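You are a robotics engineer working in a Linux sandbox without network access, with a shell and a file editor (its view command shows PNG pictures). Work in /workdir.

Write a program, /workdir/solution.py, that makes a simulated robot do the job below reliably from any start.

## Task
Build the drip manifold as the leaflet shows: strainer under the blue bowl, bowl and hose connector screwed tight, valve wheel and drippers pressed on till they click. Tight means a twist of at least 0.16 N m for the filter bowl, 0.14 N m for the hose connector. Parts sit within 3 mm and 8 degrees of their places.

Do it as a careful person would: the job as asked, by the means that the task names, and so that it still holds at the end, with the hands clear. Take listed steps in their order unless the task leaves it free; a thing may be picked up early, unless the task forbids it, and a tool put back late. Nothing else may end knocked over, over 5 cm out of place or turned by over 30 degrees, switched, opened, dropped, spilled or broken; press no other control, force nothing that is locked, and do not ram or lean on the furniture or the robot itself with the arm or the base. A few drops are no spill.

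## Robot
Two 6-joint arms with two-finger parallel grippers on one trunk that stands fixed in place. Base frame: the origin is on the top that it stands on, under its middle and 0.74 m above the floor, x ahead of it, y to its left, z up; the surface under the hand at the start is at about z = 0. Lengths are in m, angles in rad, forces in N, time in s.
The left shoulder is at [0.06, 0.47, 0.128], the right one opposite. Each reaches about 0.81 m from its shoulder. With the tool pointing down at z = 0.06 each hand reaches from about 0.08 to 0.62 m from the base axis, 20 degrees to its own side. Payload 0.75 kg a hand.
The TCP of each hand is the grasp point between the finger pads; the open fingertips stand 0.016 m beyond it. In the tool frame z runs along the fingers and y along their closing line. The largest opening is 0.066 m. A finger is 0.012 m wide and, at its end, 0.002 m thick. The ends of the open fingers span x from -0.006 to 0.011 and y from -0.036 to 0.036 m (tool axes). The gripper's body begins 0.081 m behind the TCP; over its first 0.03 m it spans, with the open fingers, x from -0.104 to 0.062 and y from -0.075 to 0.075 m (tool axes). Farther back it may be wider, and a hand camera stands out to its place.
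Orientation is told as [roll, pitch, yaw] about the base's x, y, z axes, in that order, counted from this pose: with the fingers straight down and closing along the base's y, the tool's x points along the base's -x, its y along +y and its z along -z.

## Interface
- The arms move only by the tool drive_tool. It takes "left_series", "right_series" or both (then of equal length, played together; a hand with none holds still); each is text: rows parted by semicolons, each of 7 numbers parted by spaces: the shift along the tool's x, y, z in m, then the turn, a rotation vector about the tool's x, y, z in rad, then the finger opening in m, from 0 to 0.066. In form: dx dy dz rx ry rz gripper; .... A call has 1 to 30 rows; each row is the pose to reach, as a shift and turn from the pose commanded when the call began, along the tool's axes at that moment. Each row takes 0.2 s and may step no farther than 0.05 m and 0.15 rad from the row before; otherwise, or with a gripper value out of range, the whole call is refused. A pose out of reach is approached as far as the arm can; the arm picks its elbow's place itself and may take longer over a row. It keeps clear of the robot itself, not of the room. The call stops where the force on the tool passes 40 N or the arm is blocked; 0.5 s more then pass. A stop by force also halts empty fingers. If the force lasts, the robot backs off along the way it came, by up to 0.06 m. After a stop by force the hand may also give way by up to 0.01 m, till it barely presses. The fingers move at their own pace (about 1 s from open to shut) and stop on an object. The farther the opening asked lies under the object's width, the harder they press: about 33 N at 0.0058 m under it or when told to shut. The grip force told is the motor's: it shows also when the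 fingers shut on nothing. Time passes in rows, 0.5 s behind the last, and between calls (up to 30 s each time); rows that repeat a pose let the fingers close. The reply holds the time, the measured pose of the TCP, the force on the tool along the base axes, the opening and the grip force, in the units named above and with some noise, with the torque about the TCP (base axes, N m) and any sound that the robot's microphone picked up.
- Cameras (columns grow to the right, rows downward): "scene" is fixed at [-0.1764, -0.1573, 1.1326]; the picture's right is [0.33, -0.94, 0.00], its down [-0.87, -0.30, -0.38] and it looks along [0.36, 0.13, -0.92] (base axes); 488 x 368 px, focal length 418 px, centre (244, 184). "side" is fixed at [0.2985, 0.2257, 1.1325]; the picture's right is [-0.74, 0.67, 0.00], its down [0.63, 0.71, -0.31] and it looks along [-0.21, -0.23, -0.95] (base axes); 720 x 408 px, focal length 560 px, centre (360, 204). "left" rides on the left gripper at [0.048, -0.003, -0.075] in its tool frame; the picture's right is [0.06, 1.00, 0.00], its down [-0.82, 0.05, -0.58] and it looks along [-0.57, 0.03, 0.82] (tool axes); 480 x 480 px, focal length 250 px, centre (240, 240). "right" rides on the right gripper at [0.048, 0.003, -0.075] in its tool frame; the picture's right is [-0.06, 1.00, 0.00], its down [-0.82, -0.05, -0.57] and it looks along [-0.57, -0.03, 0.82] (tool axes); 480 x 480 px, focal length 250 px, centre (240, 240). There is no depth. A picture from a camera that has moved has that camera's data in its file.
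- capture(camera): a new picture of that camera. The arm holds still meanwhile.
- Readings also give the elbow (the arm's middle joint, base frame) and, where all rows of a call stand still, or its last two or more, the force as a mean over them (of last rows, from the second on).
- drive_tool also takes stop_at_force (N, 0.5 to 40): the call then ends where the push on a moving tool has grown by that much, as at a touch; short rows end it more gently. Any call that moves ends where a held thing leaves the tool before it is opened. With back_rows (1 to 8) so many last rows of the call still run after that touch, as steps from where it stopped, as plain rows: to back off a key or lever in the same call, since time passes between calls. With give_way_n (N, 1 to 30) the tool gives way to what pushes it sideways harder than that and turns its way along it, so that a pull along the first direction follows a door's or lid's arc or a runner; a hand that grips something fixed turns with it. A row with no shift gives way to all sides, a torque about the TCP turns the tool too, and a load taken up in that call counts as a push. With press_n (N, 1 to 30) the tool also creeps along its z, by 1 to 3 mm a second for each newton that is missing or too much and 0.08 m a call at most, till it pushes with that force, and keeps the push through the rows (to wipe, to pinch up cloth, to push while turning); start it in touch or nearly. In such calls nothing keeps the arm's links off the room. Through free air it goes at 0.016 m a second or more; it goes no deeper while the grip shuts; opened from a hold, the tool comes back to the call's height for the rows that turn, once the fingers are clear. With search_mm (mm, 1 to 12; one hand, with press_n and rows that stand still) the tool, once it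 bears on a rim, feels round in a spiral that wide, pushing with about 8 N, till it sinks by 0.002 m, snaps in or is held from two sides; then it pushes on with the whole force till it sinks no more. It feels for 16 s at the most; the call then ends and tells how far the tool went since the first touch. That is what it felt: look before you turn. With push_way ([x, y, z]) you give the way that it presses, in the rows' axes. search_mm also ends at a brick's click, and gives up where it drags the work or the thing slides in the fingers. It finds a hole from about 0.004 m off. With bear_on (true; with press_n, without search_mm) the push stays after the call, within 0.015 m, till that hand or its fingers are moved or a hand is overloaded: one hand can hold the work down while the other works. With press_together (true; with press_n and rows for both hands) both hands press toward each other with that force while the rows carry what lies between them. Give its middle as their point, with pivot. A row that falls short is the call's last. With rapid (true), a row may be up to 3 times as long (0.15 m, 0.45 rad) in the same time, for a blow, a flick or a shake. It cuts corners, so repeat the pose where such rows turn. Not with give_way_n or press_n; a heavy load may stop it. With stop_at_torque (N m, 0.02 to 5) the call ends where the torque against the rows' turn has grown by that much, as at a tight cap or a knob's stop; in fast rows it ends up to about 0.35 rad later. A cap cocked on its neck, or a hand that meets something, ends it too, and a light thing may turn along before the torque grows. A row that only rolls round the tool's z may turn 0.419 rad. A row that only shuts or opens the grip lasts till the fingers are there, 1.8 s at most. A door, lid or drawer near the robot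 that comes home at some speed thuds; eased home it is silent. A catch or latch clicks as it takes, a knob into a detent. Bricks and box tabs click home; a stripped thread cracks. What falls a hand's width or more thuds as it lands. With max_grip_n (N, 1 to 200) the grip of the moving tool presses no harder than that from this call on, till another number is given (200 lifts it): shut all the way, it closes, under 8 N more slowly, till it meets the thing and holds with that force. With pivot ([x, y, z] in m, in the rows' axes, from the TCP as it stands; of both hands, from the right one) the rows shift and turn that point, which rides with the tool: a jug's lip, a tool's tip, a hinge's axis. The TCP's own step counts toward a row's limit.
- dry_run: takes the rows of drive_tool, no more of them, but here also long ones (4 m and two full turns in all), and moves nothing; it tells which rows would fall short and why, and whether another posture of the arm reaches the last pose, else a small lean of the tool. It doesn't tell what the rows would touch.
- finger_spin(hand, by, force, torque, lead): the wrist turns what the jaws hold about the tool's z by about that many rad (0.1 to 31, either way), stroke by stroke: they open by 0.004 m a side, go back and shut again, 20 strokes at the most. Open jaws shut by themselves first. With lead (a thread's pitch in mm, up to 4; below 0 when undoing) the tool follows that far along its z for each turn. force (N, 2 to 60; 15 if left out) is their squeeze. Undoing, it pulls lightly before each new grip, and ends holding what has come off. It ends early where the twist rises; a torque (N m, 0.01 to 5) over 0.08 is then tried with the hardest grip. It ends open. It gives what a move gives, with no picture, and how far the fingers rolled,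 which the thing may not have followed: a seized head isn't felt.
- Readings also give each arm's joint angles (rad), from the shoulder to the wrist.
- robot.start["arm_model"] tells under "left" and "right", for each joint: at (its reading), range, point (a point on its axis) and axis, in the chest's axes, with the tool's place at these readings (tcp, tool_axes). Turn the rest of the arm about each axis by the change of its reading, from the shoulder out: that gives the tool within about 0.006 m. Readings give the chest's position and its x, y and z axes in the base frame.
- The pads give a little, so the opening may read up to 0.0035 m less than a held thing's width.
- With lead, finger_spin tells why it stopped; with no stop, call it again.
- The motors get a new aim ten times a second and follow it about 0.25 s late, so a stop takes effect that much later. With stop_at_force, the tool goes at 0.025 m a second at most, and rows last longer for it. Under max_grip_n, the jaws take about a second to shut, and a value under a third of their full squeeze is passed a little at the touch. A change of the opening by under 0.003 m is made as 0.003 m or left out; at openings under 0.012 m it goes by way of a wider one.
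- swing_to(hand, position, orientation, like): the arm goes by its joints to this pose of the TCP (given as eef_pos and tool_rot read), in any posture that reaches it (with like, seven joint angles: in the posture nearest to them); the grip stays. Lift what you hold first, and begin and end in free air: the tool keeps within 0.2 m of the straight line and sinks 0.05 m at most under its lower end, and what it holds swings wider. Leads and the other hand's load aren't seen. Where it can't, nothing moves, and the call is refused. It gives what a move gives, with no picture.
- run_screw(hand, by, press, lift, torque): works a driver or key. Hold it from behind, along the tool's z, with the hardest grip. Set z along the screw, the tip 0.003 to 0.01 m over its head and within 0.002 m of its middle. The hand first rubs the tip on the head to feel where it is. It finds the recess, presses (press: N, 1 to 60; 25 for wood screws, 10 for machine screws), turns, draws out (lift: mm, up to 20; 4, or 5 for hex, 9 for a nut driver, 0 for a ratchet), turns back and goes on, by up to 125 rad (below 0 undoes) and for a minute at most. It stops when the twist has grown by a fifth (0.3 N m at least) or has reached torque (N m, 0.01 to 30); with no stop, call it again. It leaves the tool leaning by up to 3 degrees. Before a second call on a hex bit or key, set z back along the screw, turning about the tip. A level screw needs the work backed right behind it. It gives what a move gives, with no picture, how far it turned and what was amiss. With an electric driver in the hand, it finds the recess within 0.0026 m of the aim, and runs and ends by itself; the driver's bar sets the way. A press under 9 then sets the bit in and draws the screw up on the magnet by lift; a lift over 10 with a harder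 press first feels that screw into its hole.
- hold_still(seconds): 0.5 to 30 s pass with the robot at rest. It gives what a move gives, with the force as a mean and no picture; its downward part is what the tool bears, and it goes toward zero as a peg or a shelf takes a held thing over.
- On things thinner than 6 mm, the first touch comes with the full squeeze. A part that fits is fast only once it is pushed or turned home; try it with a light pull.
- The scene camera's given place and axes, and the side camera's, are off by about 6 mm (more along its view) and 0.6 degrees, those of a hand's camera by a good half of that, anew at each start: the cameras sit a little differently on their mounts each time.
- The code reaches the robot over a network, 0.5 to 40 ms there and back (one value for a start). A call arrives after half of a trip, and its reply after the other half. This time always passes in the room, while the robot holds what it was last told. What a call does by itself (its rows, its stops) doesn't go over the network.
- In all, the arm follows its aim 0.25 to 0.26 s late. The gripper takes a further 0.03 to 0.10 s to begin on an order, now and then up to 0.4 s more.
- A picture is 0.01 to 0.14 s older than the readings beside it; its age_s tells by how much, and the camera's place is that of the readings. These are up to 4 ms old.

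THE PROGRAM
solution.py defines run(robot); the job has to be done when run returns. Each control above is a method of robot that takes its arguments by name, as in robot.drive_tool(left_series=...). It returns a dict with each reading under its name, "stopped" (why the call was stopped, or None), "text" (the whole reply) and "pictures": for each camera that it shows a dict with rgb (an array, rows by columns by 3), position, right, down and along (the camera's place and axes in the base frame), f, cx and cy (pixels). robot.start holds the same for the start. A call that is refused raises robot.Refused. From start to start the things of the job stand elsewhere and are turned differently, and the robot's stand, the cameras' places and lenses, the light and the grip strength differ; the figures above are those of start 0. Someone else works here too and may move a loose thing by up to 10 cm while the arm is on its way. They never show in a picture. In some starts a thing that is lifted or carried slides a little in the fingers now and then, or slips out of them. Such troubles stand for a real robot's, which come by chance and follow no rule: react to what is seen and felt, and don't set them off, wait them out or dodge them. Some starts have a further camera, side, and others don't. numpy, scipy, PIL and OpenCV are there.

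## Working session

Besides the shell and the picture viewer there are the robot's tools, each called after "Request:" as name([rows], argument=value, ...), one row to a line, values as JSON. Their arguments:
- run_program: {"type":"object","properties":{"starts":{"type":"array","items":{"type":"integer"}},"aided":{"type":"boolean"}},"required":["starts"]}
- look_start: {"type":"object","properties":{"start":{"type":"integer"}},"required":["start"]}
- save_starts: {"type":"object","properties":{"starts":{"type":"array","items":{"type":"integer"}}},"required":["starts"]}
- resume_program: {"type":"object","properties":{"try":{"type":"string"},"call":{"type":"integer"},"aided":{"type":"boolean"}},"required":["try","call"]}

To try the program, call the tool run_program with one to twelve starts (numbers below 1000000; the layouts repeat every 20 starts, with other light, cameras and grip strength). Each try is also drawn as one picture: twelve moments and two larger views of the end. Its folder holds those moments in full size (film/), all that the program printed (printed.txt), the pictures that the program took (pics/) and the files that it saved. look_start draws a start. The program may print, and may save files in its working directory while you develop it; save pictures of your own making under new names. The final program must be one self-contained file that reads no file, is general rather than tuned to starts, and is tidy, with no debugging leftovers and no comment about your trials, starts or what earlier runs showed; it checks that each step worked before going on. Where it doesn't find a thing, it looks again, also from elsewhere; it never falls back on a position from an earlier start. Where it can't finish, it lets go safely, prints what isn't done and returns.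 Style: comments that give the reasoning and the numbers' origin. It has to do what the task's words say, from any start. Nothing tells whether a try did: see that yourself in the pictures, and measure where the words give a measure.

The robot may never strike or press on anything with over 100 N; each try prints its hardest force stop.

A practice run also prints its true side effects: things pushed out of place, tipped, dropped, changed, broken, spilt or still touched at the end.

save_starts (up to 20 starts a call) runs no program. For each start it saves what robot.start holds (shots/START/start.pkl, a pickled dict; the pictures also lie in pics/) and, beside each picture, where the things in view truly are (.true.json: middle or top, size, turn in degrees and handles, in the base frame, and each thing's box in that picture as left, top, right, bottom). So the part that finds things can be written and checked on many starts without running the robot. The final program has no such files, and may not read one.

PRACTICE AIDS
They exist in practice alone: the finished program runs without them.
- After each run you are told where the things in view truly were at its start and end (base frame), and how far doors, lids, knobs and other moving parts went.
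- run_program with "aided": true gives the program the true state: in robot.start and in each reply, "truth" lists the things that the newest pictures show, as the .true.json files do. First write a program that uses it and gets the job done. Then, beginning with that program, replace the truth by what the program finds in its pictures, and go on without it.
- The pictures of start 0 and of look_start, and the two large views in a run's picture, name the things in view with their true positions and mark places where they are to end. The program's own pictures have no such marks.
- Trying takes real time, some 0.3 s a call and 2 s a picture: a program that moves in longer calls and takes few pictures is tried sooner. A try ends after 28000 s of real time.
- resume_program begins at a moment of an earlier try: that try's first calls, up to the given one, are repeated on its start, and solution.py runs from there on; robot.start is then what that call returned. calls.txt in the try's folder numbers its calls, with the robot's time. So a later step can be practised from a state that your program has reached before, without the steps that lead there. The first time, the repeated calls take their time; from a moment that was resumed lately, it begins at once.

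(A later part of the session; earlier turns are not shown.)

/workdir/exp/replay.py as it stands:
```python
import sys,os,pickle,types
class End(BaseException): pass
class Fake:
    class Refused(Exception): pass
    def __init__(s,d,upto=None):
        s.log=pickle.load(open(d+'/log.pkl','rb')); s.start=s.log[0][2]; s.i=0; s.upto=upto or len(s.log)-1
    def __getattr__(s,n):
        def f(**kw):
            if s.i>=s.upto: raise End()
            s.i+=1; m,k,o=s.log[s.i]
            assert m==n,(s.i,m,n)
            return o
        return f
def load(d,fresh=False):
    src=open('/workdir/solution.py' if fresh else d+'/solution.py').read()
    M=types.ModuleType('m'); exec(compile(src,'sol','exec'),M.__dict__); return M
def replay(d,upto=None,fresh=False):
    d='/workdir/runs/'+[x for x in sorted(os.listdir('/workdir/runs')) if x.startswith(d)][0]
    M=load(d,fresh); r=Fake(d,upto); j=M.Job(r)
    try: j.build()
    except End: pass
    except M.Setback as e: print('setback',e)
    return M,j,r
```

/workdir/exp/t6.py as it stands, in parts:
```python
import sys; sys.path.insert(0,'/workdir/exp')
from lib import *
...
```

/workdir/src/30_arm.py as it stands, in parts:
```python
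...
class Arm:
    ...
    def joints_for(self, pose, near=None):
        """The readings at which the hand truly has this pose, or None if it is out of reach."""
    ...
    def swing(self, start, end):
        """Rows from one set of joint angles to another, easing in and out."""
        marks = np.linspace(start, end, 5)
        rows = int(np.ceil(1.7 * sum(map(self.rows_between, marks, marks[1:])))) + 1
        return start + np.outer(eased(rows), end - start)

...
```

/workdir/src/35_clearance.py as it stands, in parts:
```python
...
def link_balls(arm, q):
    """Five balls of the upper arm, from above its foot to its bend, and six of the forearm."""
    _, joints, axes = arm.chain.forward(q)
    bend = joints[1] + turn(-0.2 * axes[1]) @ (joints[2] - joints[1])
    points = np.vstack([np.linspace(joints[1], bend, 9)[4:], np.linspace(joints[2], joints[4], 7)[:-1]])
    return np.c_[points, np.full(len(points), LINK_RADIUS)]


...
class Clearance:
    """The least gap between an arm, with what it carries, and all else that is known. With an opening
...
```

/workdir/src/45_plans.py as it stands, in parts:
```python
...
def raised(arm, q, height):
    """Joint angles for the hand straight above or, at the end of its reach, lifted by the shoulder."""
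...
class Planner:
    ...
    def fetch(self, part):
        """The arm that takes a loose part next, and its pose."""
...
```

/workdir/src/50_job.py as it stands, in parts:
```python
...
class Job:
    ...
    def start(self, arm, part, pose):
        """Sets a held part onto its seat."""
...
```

```bash
cd /workdir && cut -c1-220 runs/010_start0/log.txt | sed -n '151,2000p' | grep -v ' look \|jaws\| go \|resting\|hover' | sed 's/  */ /g; s/axis \[[^]]*\] F/F/' | awk '/push/ && /roll/ {n++} {print}' > tmp/o.txt; grep -n '==' tmp/o.txt; awk '/== hose connector loose/{exit} {print}' tmp/o.txt | tail -22
```

```text
39: 202 == hose connector loose
40: 212 == hose connector held
44: 220 == hose connector started
146: 354 == valve wheel loose
147: 367 == valve wheel held
151: 377 == valve wheel started
163: 389 == green dripper loose
164: 398 == green dripper held
167: 405 == green dripper loose
168: 414 == green dripper held
172: 422 == green dripper started
183: 434 == green dripper loose
184: 445 == green dripper held
187: 452 == green dripper loose
188: 466 == green dripper held
192: 478 == green dripper started
204: 490 == red dripper loose
 177 push 4 foot [-0. 0.2 2.1] F [-1.7 -4.2 2.5] M [23. 2. 3.] roll -0.775 lag 7 w 42.0
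 178 push 4 foot [-0. 0.3 2.1] F [-0.9 -2.6 1.1] M [ 31. -27. 3.] roll -0.478 lag 11 w 41.8
 179 push 4 foot [0.1 0.3 2. ] F [1.1 3.4 0.7] M [ 6. 19. 3.] roll -0.175 lag 10 w 41.8
 180 push 4 foot [0.1 0.6 1.8] F [ 0.3 -0.7 2.3] M [20. -2. 12.] roll 0.133 lag 4 w 41.8
 181 push 4 foot [0.4 0.5 1.6] F [ 0.9 -0.9 0.8] M [36. 12. 8.] roll 0.427 lag 9 w 41.8
 182 push 4 foot [0.4 0.3 1.3] F [ 0.5 -3.8 2. ] M [49. 23. 4.] roll 0.728 lag 8 w 41.8
 183 push 4 foot [0.5 0.2 1.2] F [ 0.8 -2.5 0.4] M [54. 20. 4.] roll 1.030 lag 5 w 41.8
 184 push 4 foot [0.7 0.4 1.2] F [ 1.4 -2.9 0.7] M [63. 9. 2.] roll 1.330 lag 3 w 41.8
 185 push 4 foot [0.8 0.4 0.9] F [ 0.3 -4.9 0.5] M [68. -9. 6.] roll 1.623 lag 7 w 41.8
 185 total 16.500000000000018
 186 held blue ok=1 94 0.91 foot [ 2.6 0.5 56.1] axis [-0.5 -0.6] | seat foot [ 0.2 -0.4 1.1] axis [ 0.1 -0.1] [([0.173, -0.084, 0.101], 0, -129.0, [0.069, 0.133])]
 191 push 4 foot [-0.5 -0.1 1.1] F [-0.5 0. 4.3] M [17. 3. 3.] roll -1.080 lag 3 w 41.1
 192 push 4 foot [-0.3 0.2 1. ] F [-1.2 -6.9 2.5] M [ 19. -26. 9.] roll -0.780 lag 6 w 41.1
 193 push 4 foot [-0.2 0.4 0.8] F [-1.2 -6.6 4.7] M [18. 5. 6.] roll -0.472 lag -0 w 41.1
 194 push 4 foot [-0.1 0.4 0.6] F [-1. -3.6 2. ] M [ 11. -13. 9.] roll -0.176 lag 6 w 41.1
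 195 push 4 foot [0.6 0.4 0.3] F [-0.7 -5.1 2.4] M [29. -2. 5.] roll 0.127 lag 4 w 41.1
 196 push 4 foot [0.6 0.4 0.3] F [-0.7 -5.6 2.9] M [16. -3. 9.] roll 0.421 lag 10 w 41.1
 197 push 4 foot [0.6 0.3 0.1] F [-1.5 -5.2 0.7] M [66. 15. 20.] roll 0.715 lag 15 w 41.1
 198 push 4 foot [ 1. 0.2 -0.1] F [-1.2 -5.7 1.8] M [64. 9. 32.] roll 1.002 lag 27 w 41.1
 198 total 18.900000000000023
 199 held blue ok=1 100 0.92 foot [ 0.4 0.3 56.1] axis [-0.4 -0.3] | seat foot [ 0.7 -0.1 -0.1] axis [-0.1 0.1] [([0.173, -0.084, 0.1], 0, 96.0, [0.068, 0.132])]
 202 seated blue ok=1 108 0.84 foot [ 0.7 -0.1 -0.2] axis [ 0.1 -0.1] [([0.173, -0.084, 0.1], 0, 96.0, [0.068, 0.132])]
```

```bash
cd /workdir && awk '/== hose connector held/{f=1} /== valve wheel loose/{exit} f{print}' tmp/o.txt | (head -12; echo ...; tail -24); awk '/== valve wheel held/{f=1} f{print}' tmp/o.txt | head -64
```

```text
 212 == hose connector held
 215 held orange ok=1 73 0.94 foot [ 2.8 -0.2 20.9] axis [-0.1 -0.1] | seat foot [-0.4 -0.7 32.4] axis [-0.1 -0.4] [([0.181, -0.019, 0.12], 1, 79.0, [0.099, 0.141])]
 219 held orange ok=1 72 0.94 foot [ 2.9 -0.2 20.6] axis [ 0.1 -0.2] | seat foot [ 0. 0.3 14.5] axis [-0.6 0.1] [([0.182, -0.019, 0.102], 1, 79.0, [0.08, 0.123])]
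 220 push 0 foot [-0.3 -0.1 7.3] F [-0.3 -0.4 1.1] M [ 20. -26. 1.] roll -0.147 lag -1 w 32.3
 220 == hose connector started
 221 push 4 foot [-0.3 -0. 7.2] F [-0.6 -3.4 17.1] M [35. -3. -3.] roll -0.147 lag -0 w 32.3
 222 push 5 foot [-0.3 -0.1 7.3] F [-0.4 -2.3 13.2] M [ 22. -15. -3.] roll -0.147 lag -0 w 32.3
 223 held orange ok=1 69 0.90 foot [ 2.8 -0.2 20.6] axis [-0. -0.5] | seat foot [-0.1 -0.1 7.3] axis [-0. -0.1] [([0.182, -0.019, 0.095], 0, 80.0, [0.074, 0.116])]
 224 push 4 foot [-0.2 0.3 7. ] F [0.3 0.2 5. ] M [ -9. -17. 7.] roll -0.443 lag -3 w 32.3
 225 push 4 foot [-0.3 0.4 7. ] F [-0.3 2.3 4.3] M [-4. -8. 6.] roll -0.740 lag -4 w 32.1
 225 total 0.6
 226 held orange ok=1 68 0.89 foot [ 2.9 -0. 20.4] axis [ 0.1 -0.4] | seat foot [-0.4 0.2 7.3] axis [-0.3 0.2] [([0.182, -0.019, 0.094], 0, 46.0, [0.073, 0.115])]
...
 321 total 15.000000000000014
 322 held orange ok=1 71 0.89 foot [ 2.2 0. 21.1] axis [-0. -0.3] | seat foot [0.6 0.1 3.2] axis [-0.2 -0.1] [([0.184, -0.021, 0.09], 0, -57.0, [0.069, 0.111])]
 326 push 4 foot [ 0.8 -0.2 3. ] F [-1.6 4.3 3.2] M [-5. 6. 5.] roll 0.176 lag -1 w 32.3
 327 push 4 foot [ 0.7 -0.2 3. ] F [-1.6 3.7 2.7] M [-2. 28. 5.] roll -0.115 lag -9 w 32.3
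 328 push 4 foot [0.6 0.1 2.9] F [-0.9 4.4 2.2] M [-2. 10. 3.] roll -0.421 lag -0 w 32.3
 329 push 4 foot [0.6 0.1 2.8] F [ 1.9 -10.3 1.4] M [28. 19. 9.] roll -0.716 lag -4 w 32.3
 329 total 16.200000000000017
 330 held orange ok=1 67 0.89 foot [ 1.2 0. 21. ] axis [ 0.3 -0.3] | seat foot [0.6 0. 2.9] axis [-0.3 0.1] [([0.184, -0.021, 0.09], 0, -127.0, [0.069, 0.111])]
 334 push 4 foot [ 0.8 -0.1 2.7] F [-0.5 2.8 3. ] M [10. 12. 2.] roll 0.184 lag -2 w 32.3
 335 push 4 foot [ 0.7 -0.1 2.6] F [-1.7 9. 3.6] M [-17. 7. 4.] roll -0.115 lag -1 w 32.3
 336 push 4 foot [ 0.7 -0.1 2.6] F [-2.5 9.6 3. ] M [-13. 3. 4.] roll -0.411 lag -4 w 32.3
 337 push 4 foot [ 0.6 -0. 2.5] F [-2. 9.6 2.3] M [-14. 2. 3.] roll -0.710 lag -2 w 32.1
 337 total 17.40000000000002
 338 held orange ok=1 68 0.93 foot [ 1.2 -0.1 20.7] axis [-0. -0.3] | seat foot [ 0.5 -0. 2.4] axis [-0.2 0.1] [([0.184, -0.021, 0.09], 0, 167.0, [0.069, 0.111])]
 342 push 4 foot [ 1. -0.5 2.2] F [-1.8 8.9 4. ] M [-5. 14. 2.] roll 0.181 lag -2 w 33.0
 343 push 4 foot [ 0.9 -0.5 2.1] F [-2.1 7.3 3.3] M [15. 28. 5.] roll -0.107 lag -12 w 33.0
 344 push 4 foot [ 0.8 -0.3 2. ] F [-1. 4.7 3.1] M [16. 39. 4.] roll -0.412 lag -5 w 33.0
 345 push 4 foot [0.7 0.2 1.8] F [-2.8 10. 1.9] M [-15. 9. 15.] roll -0.707 lag -8 w 33.0
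 345 total 18.600000000000023
 346 held orange ok=1 68 0.89 foot [ 0.7 0. 21. ] axis [ 0.1 -0.5] | seat foot [0.6 0.1 2. ] axis [-0.1 0. ] [([0.184, -0.021, 0.089], 0, 100.0, [0.068, 0.11])]
 350 push 4 foot [ 1. -0.2 1.9] F [-2.3 2.6 3.5] M [18. 15. 31.] roll 0.204 lag -20 w 33.0
 350 total 18.900000000000023
 351 held orange ok=1 70 0.91 foot [ 1.3 -0.1 21.4] axis [ 0. -0.8] | seat foot [ 1.1 -0. 1.8] axis [-0.1 -0.3] [([0.184, -0.021, 0.089], 0, 84.0, [0.068, 0.11])]
 354 seated orange ok=1 68 0.80 foot [0.5 0.2 0.4] axis [-0.5 0.2] [([0.184, -0.021, 0.089], 0, 84.0, [0.068, 0.11])]
 367 == valve wheel held
 371 held white ok=1 54 0.89 foot [ 1. -0.1 21.2] axis [0.4 0.5] | seat foot [-1.3 0.1 30. ] axis [ 0. -0.] [([0.165, -0.151, 0.108], 0, 47.0, [0.099, 0.117])]
 376 held white ok=1 59 0.98 foot [ 0.8 -0. 21.3] axis [0.4 0.5] | seat foot [-1. 0.1 11.9] axis [ 0.9 -0.3] [([0.165, -0.152, 0.09], 1, 48.0, [0.081, 0.099])]
 377 push 0 foot [-0.8 0.1 7.6] F [ 0. -1.2 3.6] M [12. -4. 0.] roll 0.115 lag -2 w 30.4
 377 == valve wheel started
 378 push 3 foot [-0.8 0.1 7.6] F [ 1.2 -0.1 5.9] M [-18. 6. 0.] roll 0.115 lag -4 w 30.4
 379 push 6 foot [-0.7 0.1 7.4] F [ 0.1 0.4 16.7] M [-31. 8. -1.] roll 0.115 lag -3 w 30.4
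 380 push 10 foot [-0.7 0.1 7.3] F [ 1.9 2.1 17.4] M [-25. 6. -4.] roll 0.115 lag -4 w 30.4
 381 push 14 foot [0.8 0.1 1.1] F [2.2 6. 3.9] M [-5. 2. 1.] roll 0.115 lag -3 w 30.4
 382 !! heard: snap
 382 push 18 foot [ 0.3 0.2 -0.6] F [ 2.9 6.4 15.4] M [-16. 3. -7.] roll 0.115 lag -4 w 30.4
 383 push 22 foot [ 0.2 0.1 -0.7] F [ 1.1 5.7 28.2] M [-18. 5. -6.] roll 0.113 lag -1 w 30.4
 384 push 26 foot [ 0.2 0.1 -0.9] F [ 1.6 4.5 34.3] M [-17. 13. -6.] roll 0.113 lag -3 w 30.4
 385 push 30 foot [ 0.2 0.1 -1.5] F [ 2.3 4.9 32.5] M [-14. 12. -6.] roll 0.113 lag -3 w 30.4
 386 held white ok=1 54 0.95 foot [ 0.5 -0. 21. ] axis [0.5 0.5] | seat foot [-0.2 0.2 -1. ] axis [0.4 0.1] [([0.165, -0.153, 0.077], 0, 48.0, [0.068, 0.086])]
 389 seated white ok=1 88 0.97 foot [-0.3 -0. -0.5] axis [ 0.4 -0.2] [([0.165, -0.153, 0.077], 0, 48.0, [0.068, 0.086])]
 389 == green dripper loose
 398 == green dripper held
 400 held green ok=1 46 1.00 foot [ 1.1 -0.2 20.9] axis [0.4 0.1] | seat foot [-286.6 -85.6 -32.8] axis [-0.2 -0.2] [([0.063, 0.209, 0.022], 0, 86.0, [0.009, 0.034]), ([0.108, 0.049, 0.043], 0, 65.0, [0.03, 0.055])]
 402 push 3 foot [106.2 49. -0.1] F [ 0.3 0.5 10.1] M [16. -4. 7.] roll -0.401 lag 1 w 18.7
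 405 == green dripper loose
 414 == green dripper held
 418 held green ok=1 35 0.83 foot [-0.4 -0.1 19.1] axis [ 0.5 -0.2] | seat foot [ 0.1 0.2 28.2] axis [0.2 0.1] [([0.063, 0.209, 0.022], 0, 86.0, [0.009, 0.034]), ([0.151, -0.247, 0.104], 0, 56.0, [0.092, 0.117])]
 421 held green ok=1 32 0.76 foot [-0.5 -0. 19.2] axis [ 0.3 -0.2] | seat foot [-1.1 -0.2 11.9] axis [ 0.8 -0.2] [([0.063, 0.209, 0.022], 0, 86.0, [0.009, 0.034]), ([0.151, -0.246, 0.088], 1, 56.0, [0.075, 0.101])]
 422 push 0 foot [ 0.5 -0.6 8. ] F [ 0. -1.4 6.8] M [11. -4. -3.] roll 0.054 lag 0 w 18.7
 422 == green dripper started
 423 push 3 foot [ 0.5 -0.6 8. ] F [1.2 1.2 6.8] M [ 0. 3. -1.] roll 0.054 lag 0 w 18.7
 424 push 6 foot [ 0.5 -0.6 7.9] F [2. 1.8 8. ] M [-8. 6. -5.] roll 0.054 lag 0 w 18.7
 425 push 10 foot [ 0.9 -0.4 6.1] F [3.4 4.5 4.7] M [-9. -2. -3.] roll 0.054 lag 0 w 18.5
 426 push 14 foot [ 1.3 -0.3 3.1] F [1.5 7.1 5.5] M [-4. 0. 2.] roll 0.054 lag 0 w 18.5
 427 push 18 foot [ 1.2 -0.2 1.8] F [ 3.6 5.9 19.3] M [-14. 10. -6.] roll 0.054 lag 0 w 18.3
 428 push 22 foot [ 1. -0.4 0.9] F [ 2.8 6. 23.1] M [-15. 6. -2.] roll 0.054 lag 0 w 18.3
 429 push 26 foot [ 1.3 -0.4 -0.6] F [ 2.8 6.6 25. ] M [-8. 6. 0.] roll 0.056 lag -2 w 18.5
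 430 push 30 foot [ 1.7 -0.4 -2.3] F [ 2.3 7.7 24.9] M [-10. 0. -3.] roll 0.054 lag 2 w 18.3
 431 held green ok=1 41 0.93 foot [-1.8 -0.2 16.7] axis [-0.3 -0.2] | seat foot [0.4 0.2 0.2] axis [-0.2 0.1] [([0.063, 0.209, 0.022], 0, 86.0, [0.009, 0.034]), ([0.151, -0.248, 0.077], 5, 51.0, [0.063, 0.091])]
 434 seated green ok=1 61 0.82 foot [ 0.2 -0.2 2.1] axis [-0.5 -0.2] [([0.063, 0.209, 0.022], 0, 86.0, [0.009, 0.034]), ([0.151, -0.247, 0.078], 0, 56.0, [0.065, 0.09])]
 434 == green dripper loose
 445 == green dripper held
 447 held green ok=1 44 1.00 foot [ 1.1 -0.2 21.1] axis [-0.1 0.1] | seat foot [-325.7 -84.7 -33.5] axis [-0.1 -0.3] [([0.108, 0.047, 0.042], 1, 71.0, [0.029, 0.055]), ([0.151, -0.247, 0.078], 0, 56.0, [0.065, 0.09]
 449 push 3 foot [105.8 48.7 -0.1] F [-0.4 1. 11.4] M [18. -5. 3.] roll -0.400 lag 5 w 18.9
 452 == green dripper loose
 466 == green dripper held
 470 held green ok=1 24 0.75 foot [ 0.8 -0. 20. ] axis [0.1 0.2] | seat foot [ 0.4 -0.1 29.9] axis [ 0.3 -0.1] [([0.145, -0.287, 0.106], 1, 45.0, [0.093, 0.118]), ([0.151, -0.247, 0.078], 0, 56.0, [0.065, 0.09])]
 477 held green ok=1 32 0.76 foot [ 0.8 -0.1 20. ] axis [-0.2 0.1] | seat foot [-0.8 0.4 11.4] axis [ 1. -0.3] [([0.146, -0.286, 0.087], 1, 45.0, [0.074, 0.1]), ([0.151, -0.247, 0.078], 0, 56.0, [0.065, 0.09])]
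 478 push 0 foot [0.6 0.1 5.6] F [0.2 1.6 2.9] M [-8. 5. -1.] roll 0.007 lag -10 w 18.3
 478 == green dripper started
 479 push 3 foot [0.6 0.2 4. ] F [1.9 3.3 3.7] M [ 0. -5. -1.] roll 0.007 lag -10 w 18.3
 480 push 6 foot [0.5 0.2 2.8] F [-0.1 3.2 4. ] M [-15. 9. -2.] roll 0.007 lag -10 w 18.3
 481 push 10 foot [ 0.3 -0. 2.2] F [ 0.7 3.2 16.6] M [-21. 6. -4.] roll 0.007 lag -10 w 18.3
 482 push 14 foot [ 0.3 -0. 2.2] F [ 0.3 2.8 20.5] M [-16. 11. -4.] roll 0.007 lag -10 w 18.3
 483 !! heard: snap
 483 push 18 foot [0.2 0.1 1.1] F [ 0.6 3.2 16.2] M [-6. -8. -8.] roll 0.002 lag -6 w 18.3
 484 push 22 foot [0.2 0. 0.7] F [ 1.8 3.3 27.6] M [-14. 2. -8.] roll 0.003 lag -10 w 18.3
 485 push 26 foot [ 0.4 -0.1 -0.8] F [ 2.1 4.3 20.5] M [-1. -5. -1.] roll 0.002 lag -10 w 18.3
 486 push 30 foot [ 0.4 -0.2 -2.2] F [ 2. 5.2 26.2] M [-16. 0. -4.] roll 0.002 lag -10 w 18.3
 487 held green ok=1 31 0.76 foot [-0.7 -0.1 18.3] axis [-0.5 0.2] | seat foot [-0.7 0.4 -0.6] axis [-0.2 0.3] [([0.145, -0.287, 0.077], 0, 46.0, [0.064, 0.089]), ([0.151, -0.247, 0.078], 0, 56.0, [0.065, 0.09])]
 490 seated green ok=1 57 0.80 foot [-0.6 0.2 -0.5] axis [-0.3 0.2] [([0.145, -0.287, 0.077], 0, 46.0, [0.064, 0.089]), ([0.151, -0.247, 0.078], 0, 56.0, [0.065, 0.09])]
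 490 == red dripper loose
 491 Traceback (most recent call last):
 File "solution.py", line 1661, in debug_run
 try: body(r)
 ~~~~^^^
 File "solution.py", line 1685, in <lambda>
 def run(robot): debug_run(robot, lambda r: Job(r).build())
```

```bash
cd /workdir && cp solution.py tmp/sol010.py && sed -n '196,200p;348,352p' runs/010_start0/calls.txt | cut -c1-150; cat > solution.py <<'E'
import numpy as np
def run(robot):
    s='right' if robot.start['right_width']<0.06 else 'left'
    for i in range(22):
        o=robot.drive_tool(**{s+'_series':'0 0 0 0 0 0.1 0; 0 0 0 0 0 0.1 0'})
        m=[o[s+'_moment'][2]]+[robot.hold_still(seconds=0.5)[s+'_moment'][2] for k in range(3)]
        h=[l for l in o['text'].split('\n') if 'heard' in l or 'stopped' in l]
        print(i,o[s+'_joint angles'][6],m,h)
        if h: break
E
```

```text
196 354.9 s drive_tool
197 356.6 s drive_tool
198 358.4 s drive_tool
199 358.4 s capture
200 359.6 s drive_tool
348 618.9 s drive_tool
349 620.0 s drive_tool
350 621.8 s drive_tool
351 621.8 s capture
352 622.9 s drive_tool
```

Request:
resume_program(try="010_start0", call=198)

```text
start 0: the program ran to its end; ended at 410 s after 48 calls; force stops 0; side effects: drip bowl is still touched; picture: runs/011_start0/film.png
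truly, at the start (base frame, m): drip manifold middle [0.16, -0.173, 0.04], turned -98.0 degrees; strainer middle [0.146, 0.213, 0.037], turned 86.0 degrees; filter bowl middle [0.151, 0.287, 0.041], turned 86.0 degrees; hose connector middle [0.14, 0.138, 0.03], turned 86.0 degrees; valve wheel middle [0.056, 0.104, 0.018], turned 86.0 degrees; red dripper middle [0.071, 0.308, 0.022], turned 86.0 degrees; green dripper middle [0.063, 0.209, 0.022], turned 86.0 degrees; green dripper middle [0.06, 0.159, 0.022], turned 86.0 degrees; red dripper middle [0.067, 0.259, 0.022], turned 86.0 degrees; manifold leaflet middle [0.469, -0.148, 0.133], turned -95.0 degrees; scrap tray middle [0.23, -0.717, 0.013], turned -89.0 degrees
truly, at the end (base frame, m): drip manifold middle [0.166, -0.187, 0.04], turned -99.0 degrees; strainer middle [0.18, -0.098, 0.096], turned 52.0 degrees; filter bowl middle [0.181, -0.098, 0.1], turned 97.0 degrees; hose connector middle [0.14, 0.138, 0.03], turned 86.0 degrees; valve wheel middle [0.056, 0.104, 0.018], turned 86.0 degrees; red dripper middle [0.071, 0.308, 0.022], turned 86.0 degrees; green dripper middle [0.063, 0.209, 0.022], turned 86.0 degrees; green dripper middle [0.06, 0.159, 0.022], turned 86.0 degrees; red dripper middle [0.067, 0.259, 0.022], turned 86.0 degrees; fittings board middle [0.103, 0.201, 0.005], turned -94.0 degrees; manifold leaflet middle [0.469, -0.148, 0.133], turned -95.0 degrees
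0 1.07 [0.82, 0.78, 0.77, 0.8] []
1 1.18 [0.69, 0.66, 0.66, 0.68] []
2 1.307 [0.28, 0.29, 0.27, 0.27] []
3 1.395 [0.48, 0.54, 0.51, 0.51] []
4 1.489 [0.63, 0.57, 0.58, 0.51] []
5 1.609 [0.27, 0.29, 0.26, 0.28] []
6 1.707 [0.3, 0.29, 0.27, 0.24] []
7 1.803 [0.34, 0.37, 0.3, 0.34] []
8 1.902 [0.39, 0.45, 0.42, 0.37] []
9 2.025 [0.02, 0.05, -0.02, 0.01] []
10 2.108 [0.22, 0.19, 0.15, 0.15] []
11 2.222 [-0.04, 0.03, -0.03, -0.02] ['stopped in row 2 (right hand): the held thing left the tool; the commanded pose is now the measured one']
```

Request:
resume_program(try="010_start0", call=350)

```text
start 0: the program ran to its end; ended at 711 s after 88 calls; force stops 0; side effects: drip connector is still touched; picture: runs/012_start0/film.png
truly, at the start (base frame, m): drip manifold middle [0.16, -0.173, 0.04], turned -98.0 degrees; strainer middle [0.146, 0.213, 0.037], turned 86.0 degrees; filter bowl middle [0.151, 0.287, 0.041], turned 86.0 degrees; hose connector middle [0.14, 0.138, 0.03], turned 86.0 degrees; valve wheel middle [0.056, 0.104, 0.018], turned 86.0 degrees; red dripper middle [0.071, 0.308, 0.022], turned 86.0 degrees; green dripper middle [0.063, 0.209, 0.022], turned 86.0 degrees; green dripper middle [0.06, 0.159, 0.022], turned 86.0 degrees; red dripper middle [0.067, 0.259, 0.022], turned 86.0 degrees; manifold leaflet middle [0.469, -0.148, 0.133], turned -95.0 degrees; scrap tray middle [0.23, -0.717, 0.013], turned -89.0 degrees
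truly, at the end (base frame, m): drip manifold middle [0.162, -0.175, 0.04], turned -98.0 degrees; filter bowl middle [0.175, -0.086, 0.1], turned 95.0 degrees; hose connector middle [0.184, -0.021, 0.089], turned 84.0 degrees; valve wheel middle [0.055, 0.104, 0.018], turned 86.0 degrees; red dripper middle [0.071, 0.308, 0.022], turned 86.0 degrees; green dripper middle [0.063, 0.209, 0.022], turned 86.0 degrees; green dripper middle [0.06, 0.159, 0.022], turned 86.0 degrees; red dripper middle [0.067, 0.259, 0.022], turned 86.0 degrees; fittings board middle [0.103, 0.201, 0.005], turned -94.0 degrees; manifold leaflet middle [0.469, -0.148, 0.133], turned -95.0 degrees
0 -0.023 [0.06, 0.02, 0.0, 0.06] []
1 0.072 [0.03, 0.05, 0.05, 0.04] []
2 0.175 [0.02, 0.04, 0.01, 0.03] []
3 0.274 [0.01, 0.03, 0.01, 0.01] []
4 0.374 [0.03, 0.03, 0.0, 0.04] []
5 0.471 [-0.02, 0.01, -0.01, 0.01] []
6 0.574 [0.03, 0.03, 0.01, 0.01] []
7 0.675 [0.04, 0.03, -0.01, 0.0] []
8 0.773 [0.02, 0.02, 0.06, 0.03] []
9 0.874 [-0.06, 0.01, 0.0, -0.02] []
10 0.972 [0.01, 0.05, 0.06, 0.0] []
11 1.073 [0.02, -0.01, -0.02, -0.03] []
12 1.176 [0.0, 0.02, 0.04, 0.04] []
13 1.272 [-0.02, 0.03, -0.02, -0.02] []
14 1.368 [-0.01, -0.04, -0.01, -0.03] []
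15 1.473 [-0.01, -0.01, -0.02, -0.01] []
16 1.573 [-0.04, 0.01, -0.01, -0.01] []
17 1.674 [0.0, -0.02, 0.04, 0.01] []
18 1.768 [-0.01, 0.03, 0.03, -0.01] []
19 1.873 [-0.02, 0.0, 0.0, -0.01] []
20 1.974 [0.0, 0.01, -0.02, 0.01] []
21 2.08 [0.04, 0.05, 0.02, 0.04] []
```

```bash
cd /workdir && cat > solution.py <<'E'
import numpy as np
def run(robot):
    s='left'
    for i in range(12):
        o=robot.drive_tool(**{s+'_series':'0 0 0 0 0 0.03 0; 0 0 0 0 0 0.03 0'})
        m=[o[s+'_moment'][2]]+[robot.hold_still(seconds=0.5)[s+'_moment'][2] for k in range(3)]
        h=[l for l in o['text'].split('\n') if 'heard' in l or 'stopped' in l]
        print(i,o[s+'_joint angles'][6],o[s+'_width'],m,h)
        if h: break
E
```

```text
(no output)
```

Request:
resume_program(try="010_start0", call=350)

```text
start 0: the program ran to its end; ended at 670 s after 48 calls; force stops 0; side effects: drip connector is still touched; picture: runs/013_start0/film.png
truly, at the start (base frame, m): drip manifold middle [0.16, -0.173, 0.04], turned -98.0 degrees; strainer middle [0.146, 0.213, 0.037], turned 86.0 degrees; filter bowl middle [0.151, 0.287, 0.041], turned 86.0 degrees; hose connector middle [0.14, 0.138, 0.03], turned 86.0 degrees; valve wheel middle [0.056, 0.104, 0.018], turned 86.0 degrees; red dripper middle [0.071, 0.308, 0.022], turned 86.0 degrees; green dripper middle [0.063, 0.209, 0.022], turned 86.0 degrees; green dripper middle [0.06, 0.159, 0.022], turned 86.0 degrees; red dripper middle [0.067, 0.259, 0.022], turned 86.0 degrees; manifold leaflet middle [0.469, -0.148, 0.133], turned -95.0 degrees; scrap tray middle [0.23, -0.717, 0.013], turned -89.0 degrees
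truly, at the end (base frame, m): drip manifold middle [0.162, -0.175, 0.04], turned -98.0 degrees; filter bowl middle [0.175, -0.086, 0.1], turned 95.0 degrees; hose connector middle [0.184, -0.021, 0.089], turned 78.0 degrees; valve wheel middle [0.055, 0.104, 0.018], turned 86.0 degrees; red dripper middle [0.071, 0.308, 0.022], turned 86.0 degrees; green dripper middle [0.063, 0.209, 0.022], turned 86.0 degrees; green dripper middle [0.06, 0.159, 0.022], turned 86.0 degrees; red dripper middle [0.067, 0.259, 0.022], turned 86.0 degrees; fittings board middle [0.103, 0.201, 0.005], turned -94.0 degrees; manifold leaflet middle [0.469, -0.148, 0.133], turned -95.0 degrees
0 0.176 0.033 [0.29, 0.31, 0.28, 0.3] []
1 0.145 0.033 [0.27, 0.29, 0.26, 0.27] []
2 0.119 0.033 [0.27, 0.24, 0.27, 0.21] []
3 0.093 0.033 [0.29, 0.29, 0.24, 0.31] []
4 0.072 0.033 [0.39, 0.4, 0.4, 0.38] []
5 0.033 0.033 [0.36, 0.33, 0.32, 0.32] []
6 0.005 0.033 [0.42, 0.33, 0.35, 0.35] []
7 -0.024 0.033 [0.35, 0.36, 0.34, 0.32] []
8 -0.058 0.0328 [0.3, 0.28, 0.27, 0.24] []
9 -0.093 0.0328 [0.27, 0.23, 0.23, 0.22] []
10 -0.131 0.0326 [0.2, 0.22, 0.18, 0.2] []
11 -0.162 0.0323 [0.17, 0.1, 0.01, -0.02] []
```

```bash
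cd /workdir && cat > tmp/r1.py <<'E'
import sys; sys.path.insert(0,'/workdir/exp')
from replay import *
M,j,r=replay('010'); globals().update({k:v for k,v in M.__dict__.items() if not k.startswith('__')})
w=j.world; P=j.plan; a=w.arms[0]
p=[p for p in w.parts if p.state=='loose']; print([(x.position*1000) for x in p])
for x in p:
    arm,pose=P.fetch(x); print(arm.side,pose[:3,3]*1000,np.degrees(np.arcsin(pose[2,0])))
    g=Clearance(w,arm); q=arm.joints_for(pose)
    for h in (0,0.015,0.03,0.05,0.08,0.12,0.16,0.2,0.28):
        qq=raised(arm,q,pose[2,3]+h); print(h,qq*100,round(g(qq)*1000), link_balls(arm,qq)[:,1].max())
    print([round(g(q)*1000) for q in arm.swing(arm.q,raised(arm,q,pose[2,3]+0.05))])
E
time python3 tmp/r1.py
```

```text
setback there is no clear way
[array([ 70.4, 309.4,   9. ]), array([ 66.6, 259.7,   9. ])]
left [ 70.4 304.7  29.1] 17.188733853924695
0 [151.8 -14.7 251.7   0.3 105.7  -6.6] 4 0.5160096649977544
0.015 [151.8 -19.3 249.5   0.4 112.5  -6.7] 12 0.5296776615796754
0.03 [151.9 -23.4 247.    0.5 119.1  -6.9] 13 0.5419816774575493
0.05 [151.9 -28.3 243.2   0.5 127.6  -7. ] -1 0.5562922251353849
0.08 [152.  -34.2 236.8   0.6 139.9  -7.2] -18 0.5734906064789862
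0.12 [152.1 -39.7 226.9   0.7 155.4  -7.4] -34 0.5892972164066232
0.16 [152.2 -42.9 215.6   0.7 169.8  -7.5] -43 0.5981887346915897
0.2 [152.3 -44.  203.1   0.6 183.4  -7.7] -46 0.6012856309967607
0.28 [152.5 -40.9 173.8   0.5 209.6  -8. ] -38 0.592656977127854
[38, 35, 30, 24, 18, 13, 8, 3, 1, -1, -2, -2, -2, -1, -1, -1]
left [ 66.6 256.6  29.7] 8.594366926962348
0 [153.8 -11.1 244.4   1.3  94.4  -5.3] 5 0.5050107658454188
0.015 [153.8 -15.2 242.1   1.4 100.7  -5.3] 13 0.5174663738023848
0.03 [153.8 -18.9 239.6   1.4 106.9  -5.4] 21 0.5287332470375168
0.05 [153.9 -23.4 235.8   1.5 115.1  -5.4] 13 0.5419180194594042
0.08 [154.  -28.8 229.4   1.5 126.8  -5.5] -3 0.5579021672532569
0.12 [154.1 -33.9 219.6   1.6 141.8  -5.5] -18 0.572731590401939
0.16 [154.1 -36.8 208.3   1.6 155.9  -5.6] -26 0.5810682289629271
0.2 [154.2 -37.7 195.7   1.6 169.4  -5.6] -29 0.5837702565460224
0.28 [154.4 -34.4 166.    1.6 195.8  -5.7] -19 0.5741270063881515
[38, 35, 31, 26, 21, 16, 12, 10, 9, 8, 9, 10, 12, 13, 13, 13]
real	0m53.508s
user	1m8.903s
sys	0m0.931s
```

```bash
cd /workdir && ls && wc -l src/*.py && cat src/00_head.py src/10_shapes.py
```

```text
__pycache__
build.sh
crop.py
exp
mont.py
pics
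runs
shots
solution.py
src
start0
sub.py
tmp
tools_leaf.py
view
   67 src/00_head.py
  119 src/10_shapes.py
  309 src/20_vision.py
  156 src/25_finding.py
  225 src/30_arm.py
  107 src/35_clearance.py
  211 src/40_world.py
  176 src/45_plans.py
  210 src/50_job.py
 1580 total
"""Builds the drip manifold of the leaflet with two soft arms and their cameras."""
import copy

import cv2
import numpy as np
from scipy.spatial.transform import Rotation

# ----------------------------------------------------------------------------------------------
# Geometry. A pose is a 4 x 4 matrix; a twist is a shift and then a turn, along the base axes.
# ----------------------------------------------------------------------------------------------

MM = 0.001
UP = np.array([0.0, 0.0, 1.0])
FINGERS_DOWN = np.diag([-1.0, 1.0, -1.0])  # the tool's axes at roll = pitch = yaw = 0


def unit(v):
    return v / (np.linalg.norm(v, axis=-1, keepdims=True) + 1e-12)


def wrapped(angle):
    return (angle + np.pi) % (2 * np.pi) - np.pi


def heading(v):
    return np.arctan2(v[1], v[0])


def turn(w):
    return cv2.Rodrigues(np.asarray(w, float))[0]


def rotvec(R):
    sine = (R - R.T)[(2, 0, 1), (1, 2, 0)] / 2
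    angle = np.arctan2(np.linalg.norm(sine), (np.trace(R) - 1) / 2)
    return angle * unit(sine) if angle < 3 else Rotation.from_matrix(R).as_rotvec()


def frame(position=(0, 0, 0), axes=np.eye(3)):
    T = np.eye(4)
    T[:3, :3], T[:3, 3] = axes, position
    return T


def inverse(T):
    return frame(-T[:3, 3] @ T[:3, :3], T[:3, :3].T)


def placed(T, points):
    return np.asarray(points) @ T[:3, :3].T + T[:3, 3]


def twisted(T, twist):
    return frame(T[:3, 3] + twist[:3], turn(twist[3:]) @ T[:3, :3])


def twist_to(A, B):
    return np.r_[B[:3, 3] - A[:3, 3], rotvec(B[:3, :3] @ A[:3, :3].T)]


def shifted(T, shift):
    return frame(T[:3, 3] + shift, T[:3, :3])


def tool_axes(yaw, lean=0.0):
    """Fingers down, the hand's camera looking toward yaw; lean swings the tips toward the camera."""
    return turn(yaw * UP) @ FINGERS_DOWN @ turn([0, lean, 0])


# ----------------------------------------------------------------------------------------------
# Shapes, as stacks of cones and a few boxes. The sizes (mm) were measured by fitting these
# outlines to close pictures of the things from many sides.
# ----------------------------------------------------------------------------------------------

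# Typical colours. Only their ratios are used, so the light and a camera's cast drop out.
COLOURS = dict(bench=(120, 155, 195), slab=(165, 165, 160), black=(48, 50, 56), valve=(140, 150, 163),
               brass=(175, 145, 45), barb=(130, 140, 155), steel=(200, 203, 208), wood=(230, 200, 140),
               yellow=(215, 175, 40), mesh=(115, 115, 125), blue=(35, 85, 190), orange=(220, 110, 35),
               white=(225, 225, 225), red=(190, 35, 35), green=(35, 140, 65))
STUFF = {name: i for i, name in enumerate(COLOURS)}
DARK = 20  # added before taking logarithms, so that the grain of dark pixels does not count
LOG_COLOURS = np.log(np.array(list(COLOURS.values()), float) + DARK)


def lathe(stuff, outline, origin=(0, 0, 0), axis=UP):
    """Cones (origin, axis, z0, r0, z1, r1, stuff) through an outline of (height, radius) in mm."""
    return [np.r_[np.multiply(origin, MM), axis, np.multiply([*a, *b], MM), STUFF[stuff]]
            for a, b in zip(outline, outline[1:]) if b[0] > a[0]]


def box(stuff, middle, half):
    return np.multiply(middle, MM), np.multiply(half, MM), STUFF[stuff]


class Body:
    def __init__(self, name, cones=(), boxes=(), rest=np.eye(4)):
        self.name = name
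        self.cones = np.reshape(cones, (-1, 11))
        self.boxes = list(boxes)
        self.rest = rest  # its pose when it stands at the origin
        self.pose = None

    @property
    def position(self):
        return self.pose[:3, 3]

    @property
    def axis(self):
        return self.pose[:3, 2]


# Places along the manifold (mm from the slab's middle, toward the drippers).
INLET, FILTER, VALVE, BARBS = -155.1, -90.4, -22.6, (32.1, 72.1, 112.1, 152.1)
SLAB_TOP, BOARD_TOP = 29.6, 9.0


def manifold_body():
    on_pipe, along = (0, 0, 45.7), (1, 0, 0)
    cones = lathe("black", [(INLET, 11.9), (167, 11.9), (169, 9.9)], on_pipe, along)
    boxes = [box("slab", (0, 0, SLAB_TOP / 2), (178.7, 48.9, SLAB_TOP / 2))]
    for clamp in (-126.3, 92.1):
        cones += lathe("steel", [(clamp - 5, 13.7), (clamp + 5, 13.7)], on_pipe, along)
        boxes.append(box("steel", (clamp, 0, SLAB_TOP + 0.5), (5, 32, 0.5)))
    for barb in BARBS:
        cones += lathe("black", [(45.7, 7.5), (62.6, 7.5)], (barb, 0, 0))
        cones += lathe("barb", [(62.6, 3), (70.8, 3), (71.8, 2.3)], (barb, 0, 0))
    cones += lathe("valve", [(SLAB_TOP, 15.8), (63.7, 15.8), (67.5, 6)], (VALVE, 0, 0))
    cones += lathe("brass", [(67.5, 3.8), (76.2, 3.8), (77.2, 3)], (VALVE, 0, 0))
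    cones += lathe("black", [(SLAB_TOP, 21.5), (40, 22.7), (66.9, 22.7), (66.9, 16.9), (78.5, 16.9),
                             (80, 15.4)], (FILTER, 0, 0))
    cones += lathe("black", [(SLAB_TOP, 14.6), (67, 14.6), (67, 12), (77, 12), (78.5, 10.5)], (INLET, 0, 0))
    return Body("manifold", cones, boxes)


def board_body():
    return Body("board", boxes=[box("wood", (0, 0, BOARD_TOP / 2), (129.2, 84.5, BOARD_TOP / 2))])


def leaflet_body():
    """The sheet leans back by 30 degrees; the box takes in the prop behind it."""
    return Body("leaflet", boxes=[box("white", (0, 153, -50), (210, 153, 50))],
                rest=frame((0, -0.0965, 0), turn((np.pi / 3, 0, 0))))


class Part(Body):
    """A round part. Its origin is the middle of its open foot, and z is its axis."""

    def __init__(self, name, colour, cones, grip, seat, rim, fit, tight=None):
        super().__init__(name, cones)
        self.colour = colour
        self.fit, self.tight = fit, tight  # "stand", "screw" (till so many N m) or "press"
        self.height = self.cones[:, 8].max()
        self.radius = self.cones[:, [7, 9]].max()
        self.body_height = self.cones[self.cones[:, 9] > 0.8 * self.radius, 8].max()  # without a nozzle
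        self.grip_height, self.grip_width = np.multiply(grip, MM)  # where the pads take it
        self.seat = np.multiply([seat[0], 0, seat[1]], MM)  # its foot when home, on the manifold
        self.rim = rim * MM  # height of the top of what it goes onto
        self.state = "loose"  # then "held", "started" (on its seat, but not yet fast) and "home"
        self.in_hand = self.on_manifold = None  # its pose in what carries it


def parts_in_order():
    """The leaflet's steps; from the valve outward it shows the drippers red, green, green, red."""
    strainer = (lathe("yellow", [(0, 10.9), (12.4, 10.9)]) + lathe("mesh", [(12.4, 10.9), (24.3, 10.9)])
                + lathe("yellow", [(24.3, 10.9), (30.3, 10.9)]) + lathe("mesh", [(30.3, 10.9), (42.2, 10.9)])
                + lathe("yellow", [(42.2, 10.9), (54.7, 10.9), (56, 9.6)]))
    bowl = lathe("blue", [(0, 22.1), (17.4, 22.1), (17.4, 21.4), (58.1, 21.4), (64, 18.2)])
    connector = lathe("orange", [(0, 16.5), (15.8, 16.5), (21, 8.4), (28, 8.4), (28, 7.9), (39.6, 7.9),
                                 (42, 6.7)])
    wheel = lathe("white", [(0, 15.5), (15.8, 15.5), (18, 13.8)])
    dripper = [(0, 8.9), (5.3, 9.7), (12.1, 9.7), (14.8, 8.4), (14.8, 3), (21.9, 3), (25, 2)]
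    parts = [Part("strainer", "yellow", strainer, (44, 22), (FILTER, 68), 80, "stand"),
             Part("filter bowl", "blue", bowl, (45, 43), (FILTER, 67), 80, "screw", 0.16),
             Part("hose connector", "orange", connector, (10, 33), (INLET, 67), 78.5, "screw", 0.14),
             Part("valve wheel", "white", wheel, (10, 31), (VALVE, 68), 77.2, "press")]
    for barb, colour in zip(BARBS, ("red", "green", "green", "red")):
        parts.append(Part(colour + " dripper", colour, lathe(colour, dripper), (10, 19.5), (barb, 63), 71.8, "press"))
    return parts


# Corners of a finger's outline in the tool frame, y counted from its pad: along the front edge to
# the tip, across the tip, and back along the rear edge. Triangulated in the hand cameras' pictures.
FINGER = MM * np.array([(19.0, 24.9, -35.7), (8.96, 2.52, 14.77), (11.4, 0.16, 16.35), (-1.08, -0.05, 16.0),
                        (-12.94, 3.25, -16.76), (-25.3, 6.71, -50.8)])
PINCH = MM * np.array([1.5, 0, 11])  # the point between the pads that is put on a part's axis
FULLY_OPEN = 0.066
```

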